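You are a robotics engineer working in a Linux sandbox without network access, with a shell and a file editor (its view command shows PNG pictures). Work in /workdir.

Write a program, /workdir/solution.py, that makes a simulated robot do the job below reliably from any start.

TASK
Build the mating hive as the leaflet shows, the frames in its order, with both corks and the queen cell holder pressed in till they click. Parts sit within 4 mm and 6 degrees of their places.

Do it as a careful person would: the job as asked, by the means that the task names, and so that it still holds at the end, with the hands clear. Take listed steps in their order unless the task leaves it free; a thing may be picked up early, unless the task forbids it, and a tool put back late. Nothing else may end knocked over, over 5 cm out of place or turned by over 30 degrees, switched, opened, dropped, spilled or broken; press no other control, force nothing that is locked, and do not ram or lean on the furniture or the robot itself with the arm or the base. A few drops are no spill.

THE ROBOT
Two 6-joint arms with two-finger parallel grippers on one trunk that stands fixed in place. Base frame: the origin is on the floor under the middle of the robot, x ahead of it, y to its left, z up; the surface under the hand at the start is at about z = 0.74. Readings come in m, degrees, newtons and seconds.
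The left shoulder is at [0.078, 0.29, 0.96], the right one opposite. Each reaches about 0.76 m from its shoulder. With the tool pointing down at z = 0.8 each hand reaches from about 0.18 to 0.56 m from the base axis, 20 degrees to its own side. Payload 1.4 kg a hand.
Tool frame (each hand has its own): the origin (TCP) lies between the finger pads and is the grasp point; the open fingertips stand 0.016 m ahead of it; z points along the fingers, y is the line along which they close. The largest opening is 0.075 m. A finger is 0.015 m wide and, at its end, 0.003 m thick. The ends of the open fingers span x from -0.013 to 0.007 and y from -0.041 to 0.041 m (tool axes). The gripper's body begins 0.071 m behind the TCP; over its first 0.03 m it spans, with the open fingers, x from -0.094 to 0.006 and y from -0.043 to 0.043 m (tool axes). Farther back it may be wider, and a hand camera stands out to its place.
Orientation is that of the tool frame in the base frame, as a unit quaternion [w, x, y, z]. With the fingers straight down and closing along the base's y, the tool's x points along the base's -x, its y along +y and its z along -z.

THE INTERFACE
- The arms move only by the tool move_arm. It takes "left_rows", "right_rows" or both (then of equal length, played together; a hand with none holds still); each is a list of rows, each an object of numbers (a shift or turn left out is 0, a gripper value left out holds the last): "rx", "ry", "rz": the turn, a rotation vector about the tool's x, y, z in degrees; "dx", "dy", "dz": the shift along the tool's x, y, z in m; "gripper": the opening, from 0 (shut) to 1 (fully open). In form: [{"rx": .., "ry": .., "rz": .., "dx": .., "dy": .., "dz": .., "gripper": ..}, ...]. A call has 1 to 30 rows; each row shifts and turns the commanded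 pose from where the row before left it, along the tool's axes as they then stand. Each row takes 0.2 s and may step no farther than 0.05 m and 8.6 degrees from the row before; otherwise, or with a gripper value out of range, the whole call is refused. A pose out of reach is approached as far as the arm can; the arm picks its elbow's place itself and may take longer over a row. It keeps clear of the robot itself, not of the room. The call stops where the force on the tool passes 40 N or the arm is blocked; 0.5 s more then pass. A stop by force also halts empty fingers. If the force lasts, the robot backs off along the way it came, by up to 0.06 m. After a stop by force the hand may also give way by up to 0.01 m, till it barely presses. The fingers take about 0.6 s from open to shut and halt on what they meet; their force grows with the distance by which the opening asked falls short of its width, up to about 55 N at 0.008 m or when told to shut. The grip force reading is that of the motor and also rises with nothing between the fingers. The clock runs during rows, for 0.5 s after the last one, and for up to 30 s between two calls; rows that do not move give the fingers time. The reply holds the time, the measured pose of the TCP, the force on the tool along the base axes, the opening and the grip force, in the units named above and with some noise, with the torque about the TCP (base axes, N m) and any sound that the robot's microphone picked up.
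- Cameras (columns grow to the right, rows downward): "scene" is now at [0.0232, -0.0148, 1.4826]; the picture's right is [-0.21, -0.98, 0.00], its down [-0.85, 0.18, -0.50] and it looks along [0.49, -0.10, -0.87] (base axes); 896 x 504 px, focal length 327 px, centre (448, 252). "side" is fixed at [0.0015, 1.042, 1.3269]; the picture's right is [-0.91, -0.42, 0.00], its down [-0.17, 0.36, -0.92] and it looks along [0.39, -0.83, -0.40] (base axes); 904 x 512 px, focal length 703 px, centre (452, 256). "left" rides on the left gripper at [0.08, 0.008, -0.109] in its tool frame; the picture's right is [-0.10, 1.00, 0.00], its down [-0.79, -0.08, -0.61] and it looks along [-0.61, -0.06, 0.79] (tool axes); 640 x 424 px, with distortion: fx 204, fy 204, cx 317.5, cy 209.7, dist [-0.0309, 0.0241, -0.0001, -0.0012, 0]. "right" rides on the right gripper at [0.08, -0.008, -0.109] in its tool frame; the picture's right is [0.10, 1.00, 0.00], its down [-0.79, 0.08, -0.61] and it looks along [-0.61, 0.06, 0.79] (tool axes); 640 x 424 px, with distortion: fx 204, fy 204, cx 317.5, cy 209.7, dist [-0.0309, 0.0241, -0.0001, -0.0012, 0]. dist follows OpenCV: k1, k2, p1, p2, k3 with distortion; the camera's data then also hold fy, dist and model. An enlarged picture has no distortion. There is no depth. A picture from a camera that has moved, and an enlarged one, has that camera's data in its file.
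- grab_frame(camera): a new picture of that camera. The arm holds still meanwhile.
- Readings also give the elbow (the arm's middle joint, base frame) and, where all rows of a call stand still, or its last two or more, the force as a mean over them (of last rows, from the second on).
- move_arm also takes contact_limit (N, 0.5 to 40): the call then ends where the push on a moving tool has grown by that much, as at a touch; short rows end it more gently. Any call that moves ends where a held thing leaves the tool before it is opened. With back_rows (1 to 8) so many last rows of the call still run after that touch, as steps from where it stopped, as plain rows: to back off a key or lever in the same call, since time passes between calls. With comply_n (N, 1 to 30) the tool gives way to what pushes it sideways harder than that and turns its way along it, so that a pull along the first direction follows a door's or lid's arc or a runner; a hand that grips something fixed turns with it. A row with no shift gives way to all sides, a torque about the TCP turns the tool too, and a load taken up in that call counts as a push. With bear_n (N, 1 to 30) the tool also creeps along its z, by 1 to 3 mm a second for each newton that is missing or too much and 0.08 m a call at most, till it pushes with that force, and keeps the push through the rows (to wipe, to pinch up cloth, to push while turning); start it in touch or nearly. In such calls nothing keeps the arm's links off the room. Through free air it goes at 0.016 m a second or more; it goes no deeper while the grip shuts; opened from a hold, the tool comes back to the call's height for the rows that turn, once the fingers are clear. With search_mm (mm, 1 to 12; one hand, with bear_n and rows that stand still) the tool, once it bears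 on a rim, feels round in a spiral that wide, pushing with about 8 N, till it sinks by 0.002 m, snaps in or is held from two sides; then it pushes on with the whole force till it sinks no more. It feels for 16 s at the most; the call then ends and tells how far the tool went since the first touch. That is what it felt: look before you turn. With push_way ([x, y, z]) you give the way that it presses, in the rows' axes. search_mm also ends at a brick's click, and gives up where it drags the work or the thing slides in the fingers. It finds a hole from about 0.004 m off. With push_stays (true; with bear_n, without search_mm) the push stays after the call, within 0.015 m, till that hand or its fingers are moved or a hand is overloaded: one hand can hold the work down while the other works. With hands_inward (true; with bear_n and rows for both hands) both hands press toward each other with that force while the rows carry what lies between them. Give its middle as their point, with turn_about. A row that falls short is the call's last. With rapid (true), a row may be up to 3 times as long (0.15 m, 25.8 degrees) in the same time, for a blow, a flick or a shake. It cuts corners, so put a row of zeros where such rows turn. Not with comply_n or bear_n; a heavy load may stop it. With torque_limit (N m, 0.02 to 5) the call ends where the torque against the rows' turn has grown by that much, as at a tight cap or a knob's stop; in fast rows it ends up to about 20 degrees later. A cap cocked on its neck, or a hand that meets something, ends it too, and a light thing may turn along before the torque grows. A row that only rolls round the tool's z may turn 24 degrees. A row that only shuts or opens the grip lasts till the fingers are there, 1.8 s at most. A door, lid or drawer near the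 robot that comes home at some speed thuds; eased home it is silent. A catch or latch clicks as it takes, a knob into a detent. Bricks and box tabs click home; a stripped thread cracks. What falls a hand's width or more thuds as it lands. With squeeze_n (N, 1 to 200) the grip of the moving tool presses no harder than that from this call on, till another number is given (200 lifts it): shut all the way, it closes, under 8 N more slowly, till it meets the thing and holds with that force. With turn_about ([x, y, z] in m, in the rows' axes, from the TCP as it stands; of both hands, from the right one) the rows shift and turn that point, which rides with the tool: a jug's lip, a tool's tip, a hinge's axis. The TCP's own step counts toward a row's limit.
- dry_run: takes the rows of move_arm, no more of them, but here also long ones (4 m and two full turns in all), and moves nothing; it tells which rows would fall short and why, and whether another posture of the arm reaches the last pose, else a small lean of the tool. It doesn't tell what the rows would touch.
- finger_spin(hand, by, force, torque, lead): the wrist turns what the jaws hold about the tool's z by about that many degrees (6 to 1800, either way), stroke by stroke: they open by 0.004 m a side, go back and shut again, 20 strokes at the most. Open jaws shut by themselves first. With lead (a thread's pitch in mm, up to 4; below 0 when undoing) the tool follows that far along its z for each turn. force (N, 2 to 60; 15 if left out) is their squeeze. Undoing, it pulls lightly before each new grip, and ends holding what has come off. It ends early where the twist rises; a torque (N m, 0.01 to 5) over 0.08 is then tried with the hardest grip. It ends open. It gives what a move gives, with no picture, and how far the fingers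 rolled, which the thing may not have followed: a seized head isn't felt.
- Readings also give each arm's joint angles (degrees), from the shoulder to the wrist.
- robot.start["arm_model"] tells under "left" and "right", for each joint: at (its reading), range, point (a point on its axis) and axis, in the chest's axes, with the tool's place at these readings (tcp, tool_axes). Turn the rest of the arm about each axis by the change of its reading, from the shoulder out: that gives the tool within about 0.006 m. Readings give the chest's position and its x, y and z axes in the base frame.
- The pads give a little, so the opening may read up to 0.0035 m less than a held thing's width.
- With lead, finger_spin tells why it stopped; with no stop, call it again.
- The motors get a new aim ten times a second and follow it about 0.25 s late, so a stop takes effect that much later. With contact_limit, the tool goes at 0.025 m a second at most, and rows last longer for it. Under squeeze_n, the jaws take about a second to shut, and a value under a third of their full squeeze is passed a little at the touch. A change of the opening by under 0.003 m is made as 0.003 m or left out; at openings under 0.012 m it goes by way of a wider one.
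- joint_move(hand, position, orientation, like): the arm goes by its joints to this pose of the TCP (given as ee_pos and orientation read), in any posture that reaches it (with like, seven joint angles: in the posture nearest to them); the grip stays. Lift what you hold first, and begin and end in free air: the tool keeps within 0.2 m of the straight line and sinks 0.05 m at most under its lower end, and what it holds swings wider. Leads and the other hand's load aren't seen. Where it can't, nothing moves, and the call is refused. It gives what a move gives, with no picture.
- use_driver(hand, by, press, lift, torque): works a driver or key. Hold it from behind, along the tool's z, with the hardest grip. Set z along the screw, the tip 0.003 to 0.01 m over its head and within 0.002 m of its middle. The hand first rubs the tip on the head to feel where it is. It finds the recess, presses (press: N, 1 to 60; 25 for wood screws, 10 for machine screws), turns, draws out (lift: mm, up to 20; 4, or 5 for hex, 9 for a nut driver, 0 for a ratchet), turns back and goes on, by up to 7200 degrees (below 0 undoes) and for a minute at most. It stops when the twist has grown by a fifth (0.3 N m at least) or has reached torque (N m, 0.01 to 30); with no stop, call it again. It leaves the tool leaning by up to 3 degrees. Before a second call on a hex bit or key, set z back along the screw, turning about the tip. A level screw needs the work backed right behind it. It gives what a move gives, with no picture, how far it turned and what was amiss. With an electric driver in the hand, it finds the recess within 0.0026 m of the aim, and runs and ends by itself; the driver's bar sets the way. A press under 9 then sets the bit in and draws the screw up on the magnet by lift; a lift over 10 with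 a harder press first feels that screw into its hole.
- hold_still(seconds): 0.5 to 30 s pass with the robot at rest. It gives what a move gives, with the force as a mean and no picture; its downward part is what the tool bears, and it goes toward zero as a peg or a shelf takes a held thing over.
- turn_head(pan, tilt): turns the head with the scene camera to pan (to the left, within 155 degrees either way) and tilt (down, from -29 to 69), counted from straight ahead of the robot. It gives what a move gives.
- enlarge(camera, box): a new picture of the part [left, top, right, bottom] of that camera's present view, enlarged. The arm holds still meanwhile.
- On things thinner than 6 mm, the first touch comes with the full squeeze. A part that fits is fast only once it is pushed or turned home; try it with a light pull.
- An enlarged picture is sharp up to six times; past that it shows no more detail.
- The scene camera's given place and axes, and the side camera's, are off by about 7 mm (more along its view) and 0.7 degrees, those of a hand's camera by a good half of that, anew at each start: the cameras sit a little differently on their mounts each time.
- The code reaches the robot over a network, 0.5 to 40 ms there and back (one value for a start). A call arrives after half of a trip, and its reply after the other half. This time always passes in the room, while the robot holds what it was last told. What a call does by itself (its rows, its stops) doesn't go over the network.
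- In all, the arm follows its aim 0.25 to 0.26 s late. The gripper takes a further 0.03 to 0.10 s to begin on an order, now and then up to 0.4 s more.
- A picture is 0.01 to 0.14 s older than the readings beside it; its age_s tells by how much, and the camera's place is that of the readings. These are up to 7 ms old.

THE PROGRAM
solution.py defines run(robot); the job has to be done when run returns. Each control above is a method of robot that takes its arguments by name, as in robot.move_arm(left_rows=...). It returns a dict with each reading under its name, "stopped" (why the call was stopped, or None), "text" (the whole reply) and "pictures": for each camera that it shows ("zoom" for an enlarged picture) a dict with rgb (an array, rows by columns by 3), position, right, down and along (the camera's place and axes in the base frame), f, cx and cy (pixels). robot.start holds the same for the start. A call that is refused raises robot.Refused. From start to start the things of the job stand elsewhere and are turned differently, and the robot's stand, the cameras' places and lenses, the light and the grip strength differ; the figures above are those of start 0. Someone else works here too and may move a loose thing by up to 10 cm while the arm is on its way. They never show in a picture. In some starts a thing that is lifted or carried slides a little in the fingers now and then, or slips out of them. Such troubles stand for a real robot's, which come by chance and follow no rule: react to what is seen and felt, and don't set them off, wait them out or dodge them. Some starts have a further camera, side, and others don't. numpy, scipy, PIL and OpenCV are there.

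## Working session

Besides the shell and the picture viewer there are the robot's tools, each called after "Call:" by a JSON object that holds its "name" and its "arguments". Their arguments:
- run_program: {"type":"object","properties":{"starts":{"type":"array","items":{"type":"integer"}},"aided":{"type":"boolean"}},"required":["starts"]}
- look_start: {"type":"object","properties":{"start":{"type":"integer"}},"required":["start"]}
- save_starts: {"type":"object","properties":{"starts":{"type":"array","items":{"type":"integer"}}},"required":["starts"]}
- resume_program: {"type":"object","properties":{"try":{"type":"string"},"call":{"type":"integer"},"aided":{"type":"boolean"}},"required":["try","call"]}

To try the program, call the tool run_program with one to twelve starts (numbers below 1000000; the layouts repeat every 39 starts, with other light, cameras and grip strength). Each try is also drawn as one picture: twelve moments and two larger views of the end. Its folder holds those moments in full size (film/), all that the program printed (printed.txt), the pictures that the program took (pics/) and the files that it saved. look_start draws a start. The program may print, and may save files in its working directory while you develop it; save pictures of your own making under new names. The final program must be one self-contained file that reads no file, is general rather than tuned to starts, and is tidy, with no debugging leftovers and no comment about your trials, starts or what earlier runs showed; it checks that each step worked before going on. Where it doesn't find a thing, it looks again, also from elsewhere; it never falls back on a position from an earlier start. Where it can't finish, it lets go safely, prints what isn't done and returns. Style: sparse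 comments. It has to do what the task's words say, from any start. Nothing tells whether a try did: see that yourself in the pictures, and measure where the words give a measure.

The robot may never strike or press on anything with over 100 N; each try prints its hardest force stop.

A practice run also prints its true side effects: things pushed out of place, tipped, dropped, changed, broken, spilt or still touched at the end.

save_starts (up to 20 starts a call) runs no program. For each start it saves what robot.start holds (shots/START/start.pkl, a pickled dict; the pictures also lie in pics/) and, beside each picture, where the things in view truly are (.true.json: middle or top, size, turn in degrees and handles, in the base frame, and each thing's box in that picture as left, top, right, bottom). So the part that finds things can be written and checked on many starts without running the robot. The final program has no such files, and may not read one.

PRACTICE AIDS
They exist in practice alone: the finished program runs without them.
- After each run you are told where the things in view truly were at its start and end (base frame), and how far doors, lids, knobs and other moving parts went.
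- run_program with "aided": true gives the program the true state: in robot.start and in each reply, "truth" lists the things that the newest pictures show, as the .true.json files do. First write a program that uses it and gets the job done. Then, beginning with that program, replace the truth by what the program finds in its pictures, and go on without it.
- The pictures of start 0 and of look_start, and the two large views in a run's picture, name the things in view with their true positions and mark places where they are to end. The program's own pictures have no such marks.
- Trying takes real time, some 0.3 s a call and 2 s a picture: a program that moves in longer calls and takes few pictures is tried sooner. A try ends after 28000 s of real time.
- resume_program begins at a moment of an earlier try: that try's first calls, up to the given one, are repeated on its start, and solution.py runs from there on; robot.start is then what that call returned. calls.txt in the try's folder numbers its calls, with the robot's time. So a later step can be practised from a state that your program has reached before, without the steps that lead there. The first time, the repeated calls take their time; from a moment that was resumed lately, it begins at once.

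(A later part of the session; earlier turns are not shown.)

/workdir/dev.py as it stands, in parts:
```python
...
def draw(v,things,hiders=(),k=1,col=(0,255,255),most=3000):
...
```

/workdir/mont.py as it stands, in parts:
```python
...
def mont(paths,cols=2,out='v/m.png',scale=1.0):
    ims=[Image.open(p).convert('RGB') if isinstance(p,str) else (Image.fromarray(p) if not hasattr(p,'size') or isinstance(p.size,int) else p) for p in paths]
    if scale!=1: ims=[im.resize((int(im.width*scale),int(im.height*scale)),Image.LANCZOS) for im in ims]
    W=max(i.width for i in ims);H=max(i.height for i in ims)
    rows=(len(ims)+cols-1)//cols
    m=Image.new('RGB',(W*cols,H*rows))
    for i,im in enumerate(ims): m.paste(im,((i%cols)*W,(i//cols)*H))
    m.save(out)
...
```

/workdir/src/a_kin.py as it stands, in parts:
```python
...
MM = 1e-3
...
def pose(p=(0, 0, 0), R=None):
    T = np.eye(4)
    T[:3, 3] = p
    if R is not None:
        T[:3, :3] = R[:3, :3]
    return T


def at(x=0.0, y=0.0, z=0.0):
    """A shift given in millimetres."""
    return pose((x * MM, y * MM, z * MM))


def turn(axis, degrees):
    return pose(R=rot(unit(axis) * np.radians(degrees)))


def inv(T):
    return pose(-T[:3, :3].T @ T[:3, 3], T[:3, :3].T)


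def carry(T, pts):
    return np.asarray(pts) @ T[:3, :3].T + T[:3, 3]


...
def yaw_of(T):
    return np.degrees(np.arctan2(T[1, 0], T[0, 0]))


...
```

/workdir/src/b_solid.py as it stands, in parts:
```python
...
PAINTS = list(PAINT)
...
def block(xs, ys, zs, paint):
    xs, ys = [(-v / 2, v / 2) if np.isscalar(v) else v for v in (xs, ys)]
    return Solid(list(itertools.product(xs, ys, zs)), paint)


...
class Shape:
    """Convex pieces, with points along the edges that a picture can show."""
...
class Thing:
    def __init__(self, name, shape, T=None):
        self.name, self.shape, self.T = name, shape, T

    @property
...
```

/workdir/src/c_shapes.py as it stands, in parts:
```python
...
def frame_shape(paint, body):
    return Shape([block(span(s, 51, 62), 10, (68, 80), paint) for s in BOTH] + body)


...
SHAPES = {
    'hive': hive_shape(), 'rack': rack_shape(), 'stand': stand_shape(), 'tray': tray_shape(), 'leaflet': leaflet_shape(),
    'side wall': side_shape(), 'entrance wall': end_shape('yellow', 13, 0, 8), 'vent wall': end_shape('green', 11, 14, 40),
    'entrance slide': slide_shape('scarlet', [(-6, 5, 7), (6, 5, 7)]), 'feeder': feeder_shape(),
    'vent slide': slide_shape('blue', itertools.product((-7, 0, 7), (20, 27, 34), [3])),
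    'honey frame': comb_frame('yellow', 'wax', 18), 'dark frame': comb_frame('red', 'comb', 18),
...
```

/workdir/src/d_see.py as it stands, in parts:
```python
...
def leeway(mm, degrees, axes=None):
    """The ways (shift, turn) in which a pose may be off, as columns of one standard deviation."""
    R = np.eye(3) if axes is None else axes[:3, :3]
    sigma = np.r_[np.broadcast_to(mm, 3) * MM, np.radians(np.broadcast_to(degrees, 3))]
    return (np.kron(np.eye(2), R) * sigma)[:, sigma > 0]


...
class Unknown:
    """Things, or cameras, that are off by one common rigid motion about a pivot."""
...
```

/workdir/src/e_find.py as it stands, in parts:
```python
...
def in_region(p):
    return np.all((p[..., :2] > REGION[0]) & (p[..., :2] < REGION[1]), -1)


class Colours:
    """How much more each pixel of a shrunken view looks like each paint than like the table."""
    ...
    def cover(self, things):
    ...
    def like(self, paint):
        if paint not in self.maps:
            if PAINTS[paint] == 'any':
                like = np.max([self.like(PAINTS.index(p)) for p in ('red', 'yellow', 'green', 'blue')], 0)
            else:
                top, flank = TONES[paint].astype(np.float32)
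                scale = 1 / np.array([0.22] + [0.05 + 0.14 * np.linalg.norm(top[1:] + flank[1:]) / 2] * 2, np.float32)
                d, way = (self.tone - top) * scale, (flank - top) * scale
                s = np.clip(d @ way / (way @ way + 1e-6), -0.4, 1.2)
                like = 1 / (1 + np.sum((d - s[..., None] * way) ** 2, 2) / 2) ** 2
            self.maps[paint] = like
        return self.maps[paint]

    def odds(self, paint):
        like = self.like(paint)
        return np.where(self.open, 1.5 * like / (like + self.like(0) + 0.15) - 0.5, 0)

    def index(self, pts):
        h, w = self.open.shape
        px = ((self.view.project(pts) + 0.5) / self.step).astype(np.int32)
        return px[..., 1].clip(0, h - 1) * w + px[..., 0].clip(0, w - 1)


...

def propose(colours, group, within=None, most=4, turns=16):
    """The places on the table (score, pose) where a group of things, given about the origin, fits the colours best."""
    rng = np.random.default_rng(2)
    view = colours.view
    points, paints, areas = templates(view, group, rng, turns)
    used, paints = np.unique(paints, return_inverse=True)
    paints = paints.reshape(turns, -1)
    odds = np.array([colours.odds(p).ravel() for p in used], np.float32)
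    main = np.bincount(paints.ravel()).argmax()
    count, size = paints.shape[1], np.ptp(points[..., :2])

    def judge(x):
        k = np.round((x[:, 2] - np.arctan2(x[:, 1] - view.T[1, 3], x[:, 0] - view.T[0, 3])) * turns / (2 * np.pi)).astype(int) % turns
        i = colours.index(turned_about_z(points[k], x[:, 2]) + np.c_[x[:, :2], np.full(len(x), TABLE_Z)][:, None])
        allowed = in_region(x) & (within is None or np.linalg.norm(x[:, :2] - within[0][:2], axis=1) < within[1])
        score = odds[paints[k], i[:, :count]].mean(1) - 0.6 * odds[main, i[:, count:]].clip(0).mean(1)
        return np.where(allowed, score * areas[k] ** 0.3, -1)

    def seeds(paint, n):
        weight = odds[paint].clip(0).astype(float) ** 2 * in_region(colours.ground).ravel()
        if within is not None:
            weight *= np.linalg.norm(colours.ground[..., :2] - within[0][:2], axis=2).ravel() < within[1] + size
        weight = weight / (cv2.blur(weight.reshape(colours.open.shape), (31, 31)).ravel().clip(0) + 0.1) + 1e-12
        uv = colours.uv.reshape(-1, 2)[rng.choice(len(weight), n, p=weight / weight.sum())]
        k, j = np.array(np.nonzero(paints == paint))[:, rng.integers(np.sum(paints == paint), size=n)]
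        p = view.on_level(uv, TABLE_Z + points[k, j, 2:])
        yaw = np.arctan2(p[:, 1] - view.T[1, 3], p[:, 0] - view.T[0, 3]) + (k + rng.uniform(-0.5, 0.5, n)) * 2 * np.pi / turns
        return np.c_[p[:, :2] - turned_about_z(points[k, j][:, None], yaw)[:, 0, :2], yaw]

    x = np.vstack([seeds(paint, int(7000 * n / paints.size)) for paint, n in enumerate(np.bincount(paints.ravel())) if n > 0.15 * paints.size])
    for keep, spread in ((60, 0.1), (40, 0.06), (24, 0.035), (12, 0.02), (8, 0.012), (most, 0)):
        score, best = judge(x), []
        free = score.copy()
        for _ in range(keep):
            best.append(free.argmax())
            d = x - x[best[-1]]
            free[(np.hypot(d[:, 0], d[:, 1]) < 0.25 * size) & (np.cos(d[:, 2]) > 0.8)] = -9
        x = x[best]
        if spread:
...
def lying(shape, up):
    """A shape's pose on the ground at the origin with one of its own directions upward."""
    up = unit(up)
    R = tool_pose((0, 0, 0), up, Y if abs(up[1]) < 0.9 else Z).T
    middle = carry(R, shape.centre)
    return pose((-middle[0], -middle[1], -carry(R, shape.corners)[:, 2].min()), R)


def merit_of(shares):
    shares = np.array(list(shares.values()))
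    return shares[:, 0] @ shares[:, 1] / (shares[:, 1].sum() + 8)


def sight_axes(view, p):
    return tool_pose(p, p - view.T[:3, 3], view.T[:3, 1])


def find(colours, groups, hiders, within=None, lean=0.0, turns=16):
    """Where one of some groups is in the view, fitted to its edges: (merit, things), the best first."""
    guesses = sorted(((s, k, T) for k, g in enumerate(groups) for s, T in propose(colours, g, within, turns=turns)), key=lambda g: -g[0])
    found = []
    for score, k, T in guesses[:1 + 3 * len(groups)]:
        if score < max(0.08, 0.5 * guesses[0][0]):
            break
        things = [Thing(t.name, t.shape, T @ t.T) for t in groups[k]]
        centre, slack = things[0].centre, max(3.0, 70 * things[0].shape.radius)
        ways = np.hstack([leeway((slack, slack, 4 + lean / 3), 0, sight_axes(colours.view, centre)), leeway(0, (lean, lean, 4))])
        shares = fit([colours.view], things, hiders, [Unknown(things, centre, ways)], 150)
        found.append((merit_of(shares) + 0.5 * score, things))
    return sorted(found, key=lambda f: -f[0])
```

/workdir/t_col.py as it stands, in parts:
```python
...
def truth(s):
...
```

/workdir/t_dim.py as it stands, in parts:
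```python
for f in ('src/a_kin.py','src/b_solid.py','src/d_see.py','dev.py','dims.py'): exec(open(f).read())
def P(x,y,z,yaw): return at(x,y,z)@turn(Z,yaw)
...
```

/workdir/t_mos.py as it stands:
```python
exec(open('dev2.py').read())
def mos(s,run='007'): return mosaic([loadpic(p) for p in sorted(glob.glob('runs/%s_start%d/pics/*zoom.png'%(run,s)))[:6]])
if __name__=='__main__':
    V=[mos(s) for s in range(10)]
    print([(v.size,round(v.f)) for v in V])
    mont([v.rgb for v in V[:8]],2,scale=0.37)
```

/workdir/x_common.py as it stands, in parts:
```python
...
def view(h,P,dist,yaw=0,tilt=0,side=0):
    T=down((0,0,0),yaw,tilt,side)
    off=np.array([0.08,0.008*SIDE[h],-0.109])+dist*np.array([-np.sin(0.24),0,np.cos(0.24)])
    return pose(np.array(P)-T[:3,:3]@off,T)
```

```bash
cd /workdir && python3 - <<'E'
s=open('src/c_shapes.py').read()
s=s.replace("itertools.product((-7, 0, 7), (20, 27, 34), [3])","itertools.product((-7, 0, 7), (18.5, 26.5, 34.5), [3])")
open('src/c_shapes.py','w').write(s)
s=open('src/b_solid.py').read()
s=s.replace('''    def __init__(self, name, shape, T=None):
        self.name, self.shape, self.T = name, shape, T
''','''    """A shape at a pose; base is the fixture that it sits in, if any."""

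    def __init__(self, name, shape, T=None):
        self.name, self.shape, self.T = name, shape, T
        self.base, self.sure = None, True
''')
open('src/b_solid.py','w').write(s)
s=open('src/e_find.py').read()
s=s.replace('''def propose(colours, group, within=None, most=4, turns=16):''','''def propose(colours, group, rng, allowed, most=4, turns=16):''').replace("    rng = np.random.default_rng(2)\n","")
s=s.replace("        allowed = in_region(x) & (within is None or np.linalg.norm(x[:, :2] - within[0][:2], axis=1) < within[1])\n","")
s=s.replace("np.where(allowed, score","np.where(in_region(x) & allowed(x), score")
s=s.replace('''        if within is not None:
            weight *= np.linalg.norm(colours.ground[..., :2] - within[0][:2], axis=2).ravel() < within[1] + size
''','')
s=s.replace("int(7000 * n / paints.size)","int(12000 * n / paints.size)").replace("    for keep, spread in","    x = x[np.argsort(~allowed(x), kind='stable')[:max(500, np.sum(allowed(x)))]]\n    for keep, spread in")
a=s.index('def find(')
s=s[:a]+'''def anywhere(x):
    return np.ones(len(x), bool)


def around(p, radius):
    return lambda x: np.linalg.norm(x[:, :2] - p[:2], axis=1) < radius


def find(colours, groups, hiders, allowed=anywhere, lean=0.5, good=0.85):
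    """Where one of some groups is in the view, fitted to its edges: (merit, things)."""
    best = (0.0, None)
    for seed in range(4):
        rng = np.random.default_rng(seed)
        guesses = sorted(((s, k, T) for k, g in enumerate(groups) for s, T in propose(colours, g, rng, allowed)), key=lambda g: -g[0])
        for score, k, T in guesses[:1 + 3 * len(groups)]:
            if score < max(0.05, 0.5 * guesses[0][0]):
                break
            things = [Thing(t.name, t.shape, T @ t.T) for t in groups[k]]
            centre, slack = things[0].centre, max(3.0, 70 * things[0].shape.radius)
            ways = np.hstack([leeway((slack, slack, 4 + lean / 3), 0, sight_axes(colours.view, centre)), leeway(0, (lean, lean, 4))])
            merit = merit_of(fit([colours.view], things, hiders, [Unknown(things, centre, ways)], 150)) + 0.5 * score
            if merit > best[0]:
                best = merit, things
        if best[0] > good:
            break
    return best
'''
open('src/e_find.py','w').write(s)
E
cat > src/f_world.py <<'E'


# ---------------------------------------------------------------- the job and the things on the table

FRAME_ORDER = ['feeder', 'honey frame', 'dark frame', 'dark frame', 'dark frame', 'honey frame', 'wax frame', 'dummy']
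BAR_PAINT = {'feeder': 'green', 'honey frame': 'yellow', 'dark frame': 'red', 'wax frame': 'white', 'dummy': 'blue'}
ENTRANCE, VENT, CROWN = at(125, 0, 24) @ turn(Z, 90), at(-125, 0, 24) @ turn(Z, -90), at(0, 0, 116)

# The leaflet's steps: each part and its place in the hive, whose x points to the landing board.
STEPS = ([('side wall', at(0, 57, 24)), ('side wall', at(0, -57, 24)), ('vent wall', VENT), ('entrance wall', ENTRANCE),
          ('vent slide', VENT @ at(0, -7.2, 0)), ('entrance slide', ENTRANCE @ at(0, -7.2, 0))]
         + [(name, at(28 * k - 98, 0, 36) @ turn(Z, 90)) for k, name in enumerate(FRAME_ORDER)]
         + [('crown board', CROWN), ('cork', CROWN @ at(-84, 0, 0.2)), ('cork', CROWN @ at(84, 0, 0.2)),
            ('holder', CROWN @ at(0, 0, 6)), ('roof', at(0, 0, 104))])

RACK_SLOTS = [at(0, 36 * k - 126, 12) for k in range(8)]
STAND_SLOTS = [('side wall', at(0, 50, 8)), ('side wall', at(0, 98, 8)), ('entrance wall', at(62, 0, 8)), ('vent wall', at(-62, 0, 8))]
ANY_FRAME = frame_shape('any', [block(102, 15, (68, 80), 'any'), block(88, 14, (0, 68), 'comb')])
PLATFORM = Thing('platform', Shape([block((-150, 172), 950, (810, 832), 'black')]), np.eye(4))

FLAT = [Y, -Y]
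SLIDE_RESTS = [(0, 1, .4), (0, 1, -.1), -Y, X, -X, (.8, .6, .2), (-.8, .6, .2)]
RESTS = {'entrance slide': SLIDE_RESTS, 'vent slide': SLIDE_RESTS, 'holder': [(1, 0, .2), -Z], 'cork': [Z, -Z, X]}


def rests(name, fallen=False):
    """The ways in which a thing may lie on the table."""
    ups = RESTS.get(name, [Z])
    if fallen and name not in RESTS and name not in ('crown board', 'roof'):
        ups = [Z] + FLAT
    if name == 'cork' and not fallen:
        ups = [Z]
    return [[Thing(name, SHAPES[name], lying(SHAPES[name], up))] for up in ups]


def filled(name, content):
    return [[Thing(name, SHAPES[name], np.eye(4))] + [Thing(n, SHAPES.get(n, ANY_FRAME), T) for n, T in content]]


def upright(T, z=None):
    return pose((T[0, 3], T[1, 3], T[2, 3] if z is None else z), turn(Z, yaw_of(T)))


class World:
    """What is known of the things on the table."""

    def __init__(self):
        self.things = []
        self.level = np.eye(4)

    def __getitem__(self, name):
        return next((t for t in self.things if t.name == name), None)

    def known(self, but=()):
        return [t for t in self.things if t.T is not None and t not in but]

    def family(self, thing):
        base = thing.base or thing
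        return [base] + [t for t in self.known() if t.base is base]

    def add(self, things):
        for t in things[1:]:
            t.base = things[0]
        self.things += things

    def survey(self, view):
        """Finds the big things in a picture of the whole table and levels the camera by them."""
        colours = Colours(view, [PLATFORM])
        facing = lambda x: np.sin(x[:, 2]) < -0.85
        for groups, allowed, least in ((rests('roof'), anywhere, 0.6), (rests('crown board'), anywhere, 0.6), (rests('hive'), anywhere, 0.6),
                                       (filled('stand', STAND_SLOTS), anywhere, 0.65), (rests('leaflet'), facing, 0.0),
                                       (filled('rack', [('', T) for T in RACK_SLOTS]), anywhere, 0.5)):
            if self[groups[0][0].name] is None:
                merit, things = find(colours, groups, self.known() + [PLATFORM], allowed, good=least + 0.25)
                if merit > least:
                    self.add(self.read_rack(colours, things[0]) if things[0].name == 'rack' else things)
            colours.cover(self.known())
        bases = [t for t in self.known() if t.base is None]
        for base in bases:
            eye = view.T[:3, 3]
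            foot = eye + (base.T[:3, 3] - eye) * (TABLE_Z - eye[2]) / (base.T[2, 3] - eye[2])
            self.move(base, pose(foot, upright(base.T)))
        for wide, slack in ((True, 3), (False, 3), (False, 2)):
            unknowns = [Unknown([view], view.T[:3, 3], leeway((0, 0, 7), (0.5, 0.5, 0)))]
            unknowns += [Unknown(self.family(b), b.centre, leeway((slack, slack, 0), (0, 0, 0.5))) for b in bases]
            fit([view], [t for t in self.known() if t.name != 'leaflet'], [PLATFORM], unknowns, 120, wide)
        self.level = inv(view.told) @ view.T
        for thing in self.known():
            if thing.base is not None:
                fit([view], [thing], self.known([thing]), [Unknown([thing], thing.centre, leeway((2, 1.5, 0), (0, 0, 1), thing.T))], 200)

    def move(self, base, T):
        M = T @ inv(base.T)
        for t in self.family(base):
            t.T = M @ t.T

    @staticmethod
    def read_rack(colours, rack):
        things = [rack]
        for slot in RACK_SLOTS:
            T = rack.T @ slot
            bar = colours.index(carry(T, [(x * MM, 0, 0.08) for x in range(-56, 57, 2)]))
            like = {name: np.percentile(colours.like(PAINTS.index(paint)).ravel()[bar], 85) for name, paint in BAR_PAINT.items()}
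            name = max(like, key=like.get)
            if like[name] > 0.3:
                things.append(Thing(name, SHAPES[name], T))
        return things

    def missing(self):
        names = [name for name, _ in STEPS] + ['tray']
        for t in self.known():
            if t.name in names:
                names.remove(t.name)
        return sorted(names, key=lambda n: ('slide' not in n, n != 'tray', n == 'cork'))

    def search(self, view, hiders=(), fallen=False):
        """Looks in a picture for the loose parts that aren't known yet."""
        hiders = [PLATFORM] + list(hiders)
        colours = Colours(view, self.known() + hiders)
        for name in self.missing():
            lean = 10 if 'slide' in name else 4 if name == 'holder' or fallen else 0.5
            merit, things = find(colours, rests(name, fallen), self.known() + hiders, lean=lean)
            if merit > 0.45:
                things[0].sure = merit > 0.72
                things[0].merit = merit
                self.add(things)
                colours.cover(things)
E
cat > t_world.py <<'E'
exec(open('t_col.py').read().split('\nif __name__')[0])
WS={};ims=[]
for s in map(int,sys.argv[1:]):
    v=mos(s);t0=time.time();w=World();w.survey(v);w.search(v)
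    tr=truth(s);err=[min((t.centre-o.centre for o in w.known() if o.name==t.name),key=np.linalg.norm,default=np.ones(3)) for t in tr]
    h=w['hive'].T;lf=(inv(h)@w['leaflet'].T)
    print(s,'hive',h[:2,3]*1e3,round(yaw_of(h)),'leaflet',lf[:2,3]*1e3,round(yaw_of(lf)),'err',np.mean(err,0)*1e3,np.std(err,0)*1e3,'missing',w.missing(),'unsure',[t.name for t in w.known() if not t.sure],'%.0fs'%(time.time()-t0),flush=True)
    WS[s]=[(t.name,t.T,t.base and t.base.name,t.sure) for t in w.things]
    ims.append(draw(v,w.known(),most=500)[:,900:2000])
pickle.dump(WS,open('worlds.pkl','wb'));mont(ims,4,scale=0.42)
E
python3 t_world.py 0 1 2 3 4 5 6 7 8 9
```

```text
0 hive [ 539.45 -133.1 ] -90 leaflet [216.52 216.48] 21 err [ 2.07 -6.49 -0.04] [1.99 0.76 0.13] missing [] unsure [] 7s
1 hive [ 438.44 -179.82] -90 leaflet [-57.32 196.69] -1 err [-42.09  68.06  -0.25] [159.51 281.28   0.77] missing ['cork'] unsure ['feeder', 'holder'] 11s
2 hive [ 491.86 -141.99] -90 leaflet [-126.26  243.51] -28 err [-2.35  1.5  -0.04] [0.55 0.27 0.13] missing [] unsure [] 8s
3 hive [ 445.58 -146.39] -90 leaflet [-214.44  193.98] -21 err [-4.63  6.03 -0.04] [0.73 0.88 0.13] missing [] unsure [] 7s
4 hive [ 440.59 -251.36] -91 leaflet [-50.8  200.54] -23 err [-4.58  9.47 -0.04] [3.88 1.93 0.13] missing [] unsure [] 8s
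5 hive [ 493.39 -284.  ] -89 leaflet [-13.82 158.03] 0 err [ 0.14 -4.91  0.08] [4.   2.04 0.45] missing [] unsure [] 7s
6 hive [ 572.98 -191.16] -90 leaflet [ 76.91 135.11] 17 err [14.43  0.12 -0.04] [2.48 2.35 0.13] missing ['cork'] unsure ['holder'] 15s
7 hive [ 490.11 -145.33] -90 leaflet [ 12.51 169.36] -11 err [-1.66  4.35 -0.04] [1.74 0.92 0.13] missing [] unsure [] 7s
8 hive [ 440.02 -135.89] -89 leaflet [ 95.61 203.14] 3 err [-44.74  50.49  -0.45] [169.2  193.57   1.51] missing [] unsure ['feeder'] 8s
9 hive [ 603.67 -188.26] -90 leaflet [-108.84  172.09] 1 err [-10.47  -2.04  -0.04] [2.78 1.16 0.13] missing [] unsure [] 9s
```

View /workdir/v/m.png

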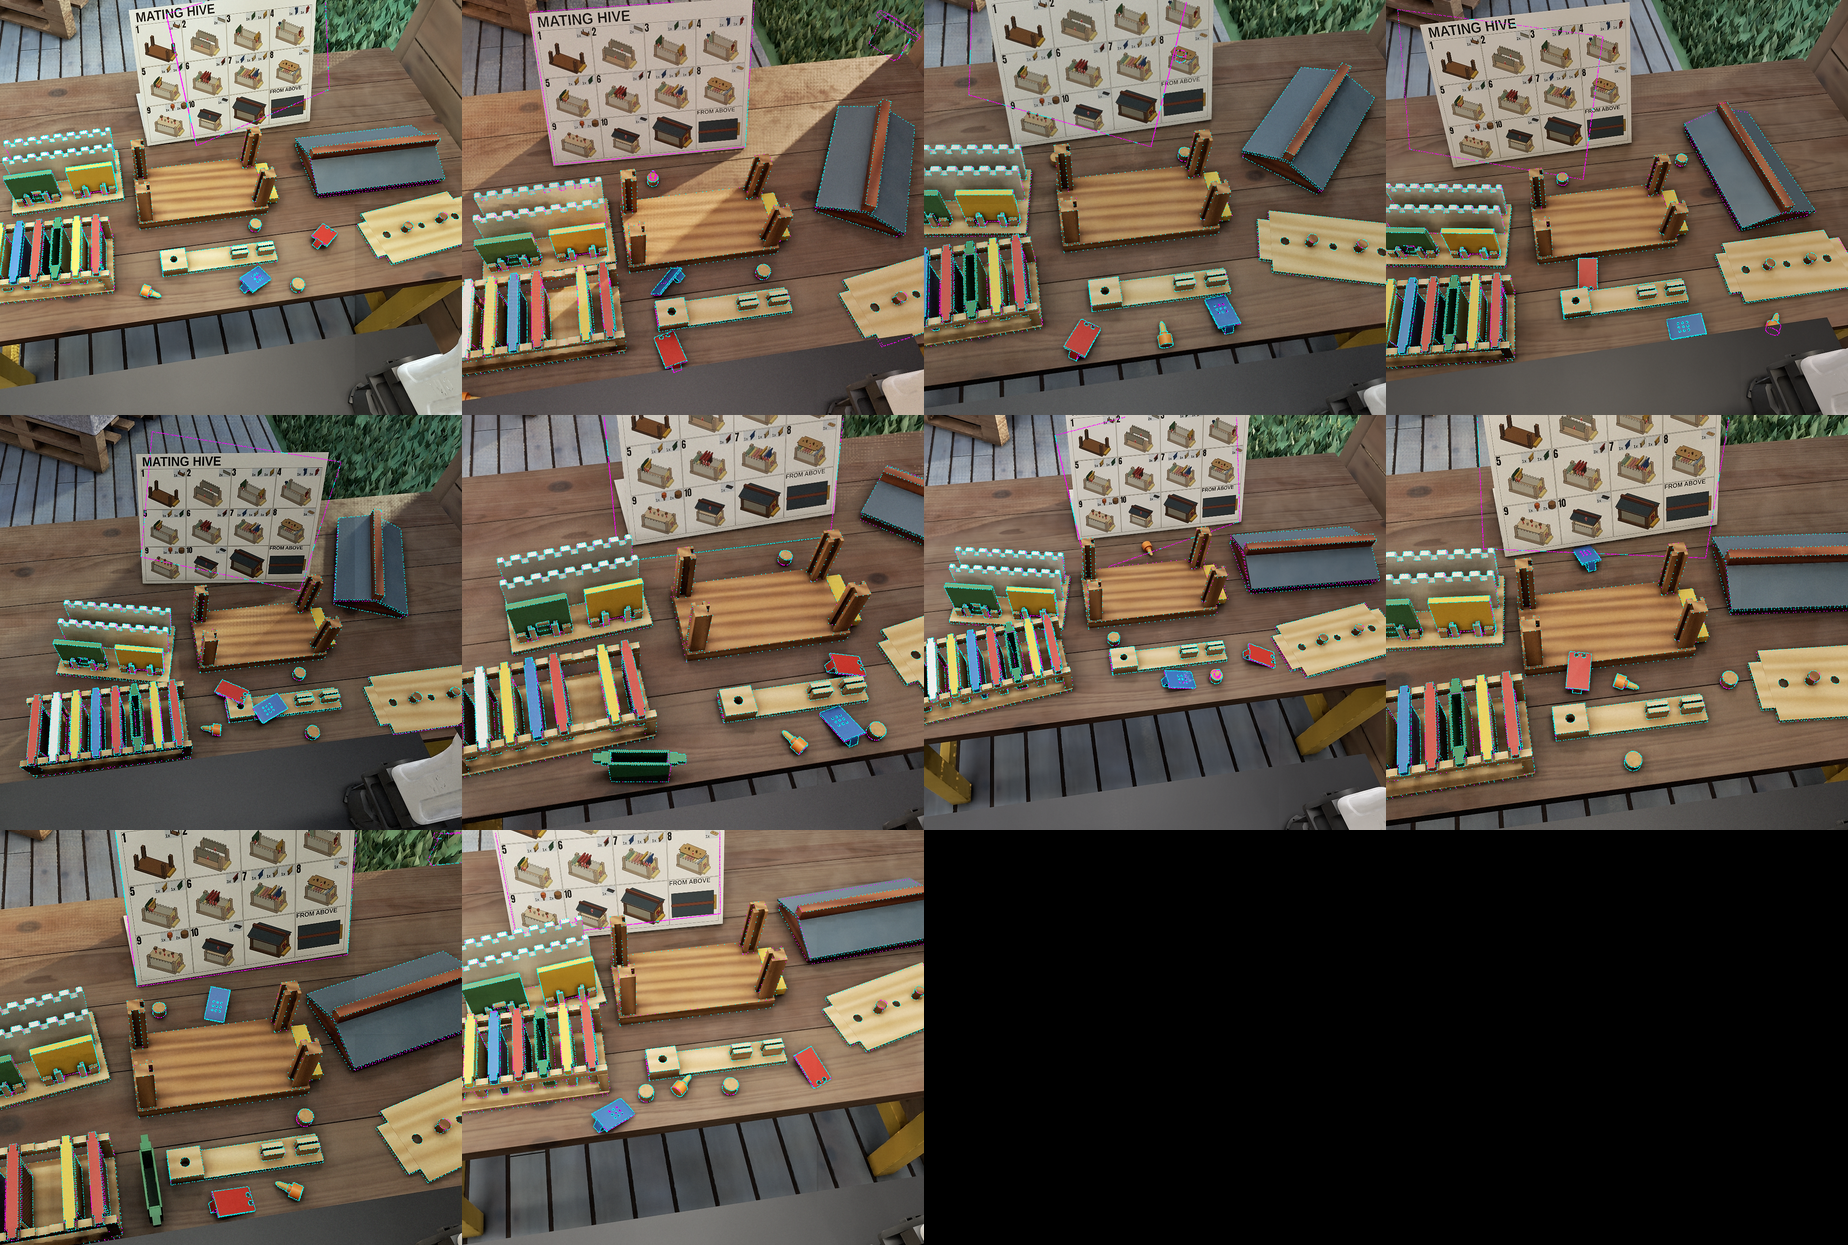

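```bash
cd /workdir && cat > t_odds.py <<'E'
exec(open('t_col.py').read().split('\nif __name__')[0])
ims=[]
for s,p in ((0,'paper'),(4,'paper'),(1,'paper'),(3,'paper'),(8,'green'),(1,'green')):
    v=mos(s);c=Colours(v,[PLATFORM]);o=c.odds(PAINTS.index(p));im=((o+.5)*170).clip(0,255).astype(np.uint8)
    ims.append(cv2.resize(im,(880,330))[:,200:760])
mont(ims,3)
E
python3 t_odds.py
```

```text
(no output)
```

View /workdir/v/m.png

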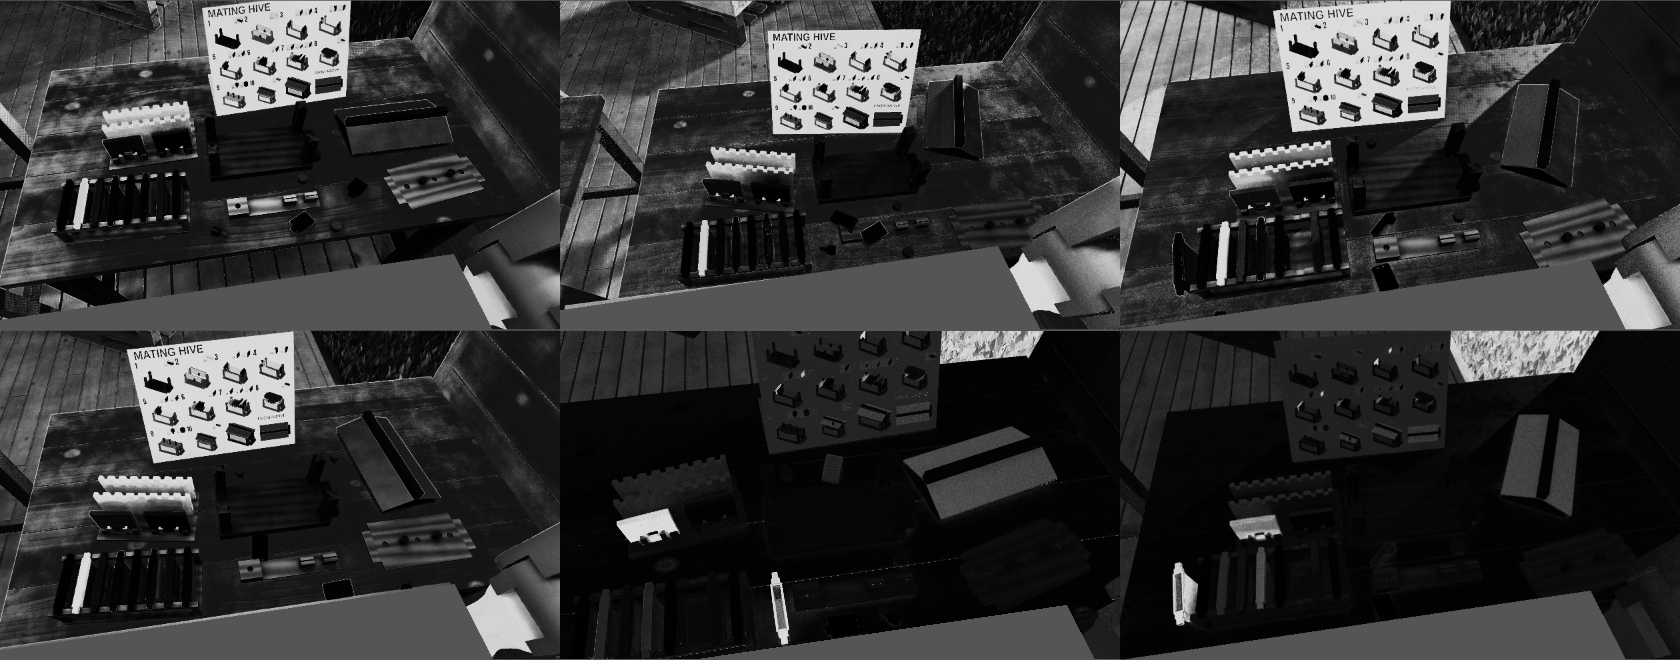

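```bash
cd /workdir && python3 - <<'E'
s=open('src/e_find.py').read()
s=s.replace('''** 2, 2) / 2) ** 2
            self.maps''','''** 2, 2) / 2) ** 2
            if PAINTS[paint] == 'paper':
                like = cv2.morphologyEx(like, cv2.MORPH_CLOSE, np.ones((int(0.055 * self.view.f / self.step),) * 2))
            self.maps''')
s=s.replace("    return np.ones(len(x), bool)","    return x[:, 0] < 0.78")
open('src/e_find.py','w').write(s)
s=open('src/f_world.py').read()
s=s.replace("(rests('leaflet'), facing, 0.0)","(rests('leaflet'), facing, 0.3)").replace("good=least + 0.25","good=max(least + 0.25, 0.75)")
open('src/f_world.py','w').write(s)
E
python3 t_world.py 0 1 2 3 4 5 6 7 8 9
```

```text
0 hive [ 539.45 -133.1 ] -90 leaflet [106.46 165.46] 3 err [ 2.07 -6.49 -0.04] [1.99 0.76 0.13] missing [] unsure [] 8s
1 hive [ 438.46 -179.82] -90 leaflet [-57.3  196.65] -1 err [  2.08 -10.06   0.28] [0.63 0.43 1.15] missing ['cork'] unsure ['holder'] 10s
2 hive [ 491.86 -141.99] -90 leaflet [-11.75 189.1 ] 3 err [-2.35  1.5  -0.04] [0.55 0.27 0.13] missing [] unsure [] 9s
3 hive [ 445.5  -146.31] -90 leaflet [-91.   215.02] 2 err [-4.57  5.94 -0.04] [0.72 0.86 0.13] missing [] unsure [] 8s
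4 hive [ 440.59 -251.36] -91 leaflet [-36.63 165.43] -6 err [-4.57  9.47 -0.04] [3.88 1.93 0.13] missing [] unsure [] 8s
5 hive [ 493.39 -284.01] -89 leaflet [ 16.85 204.46] 3 err [ 0.15 -4.91  0.07] [4.   2.04 0.41] missing [] unsure [] 7s
6 hive [ 573.15 -191.76] -90 leaflet [ 54.2  174.76] 0 err [14.48  0.03 -0.04] [2.52 4.11 0.13] missing [] unsure [] 14s
7 hive [ 490.11 -145.33] -90 leaflet [ 44.41 185.47] 3 err [-1.66  4.35 -0.04] [1.74 0.92 0.13] missing [] unsure [] 9s
8 hive [ 440.   -135.88] -89 leaflet [ 91.07 202.89] 2 err [ 2.07 -3.14  0.15] [2.46 1.09 0.68] missing [] unsure [] 7s
9 hive [ 603.65 -188.27] -90 leaflet [-111.56  160.69] -1 err [-10.45  -2.05  -0.04] [2.77 1.11 0.13] missing [] unsure [] 8s
```

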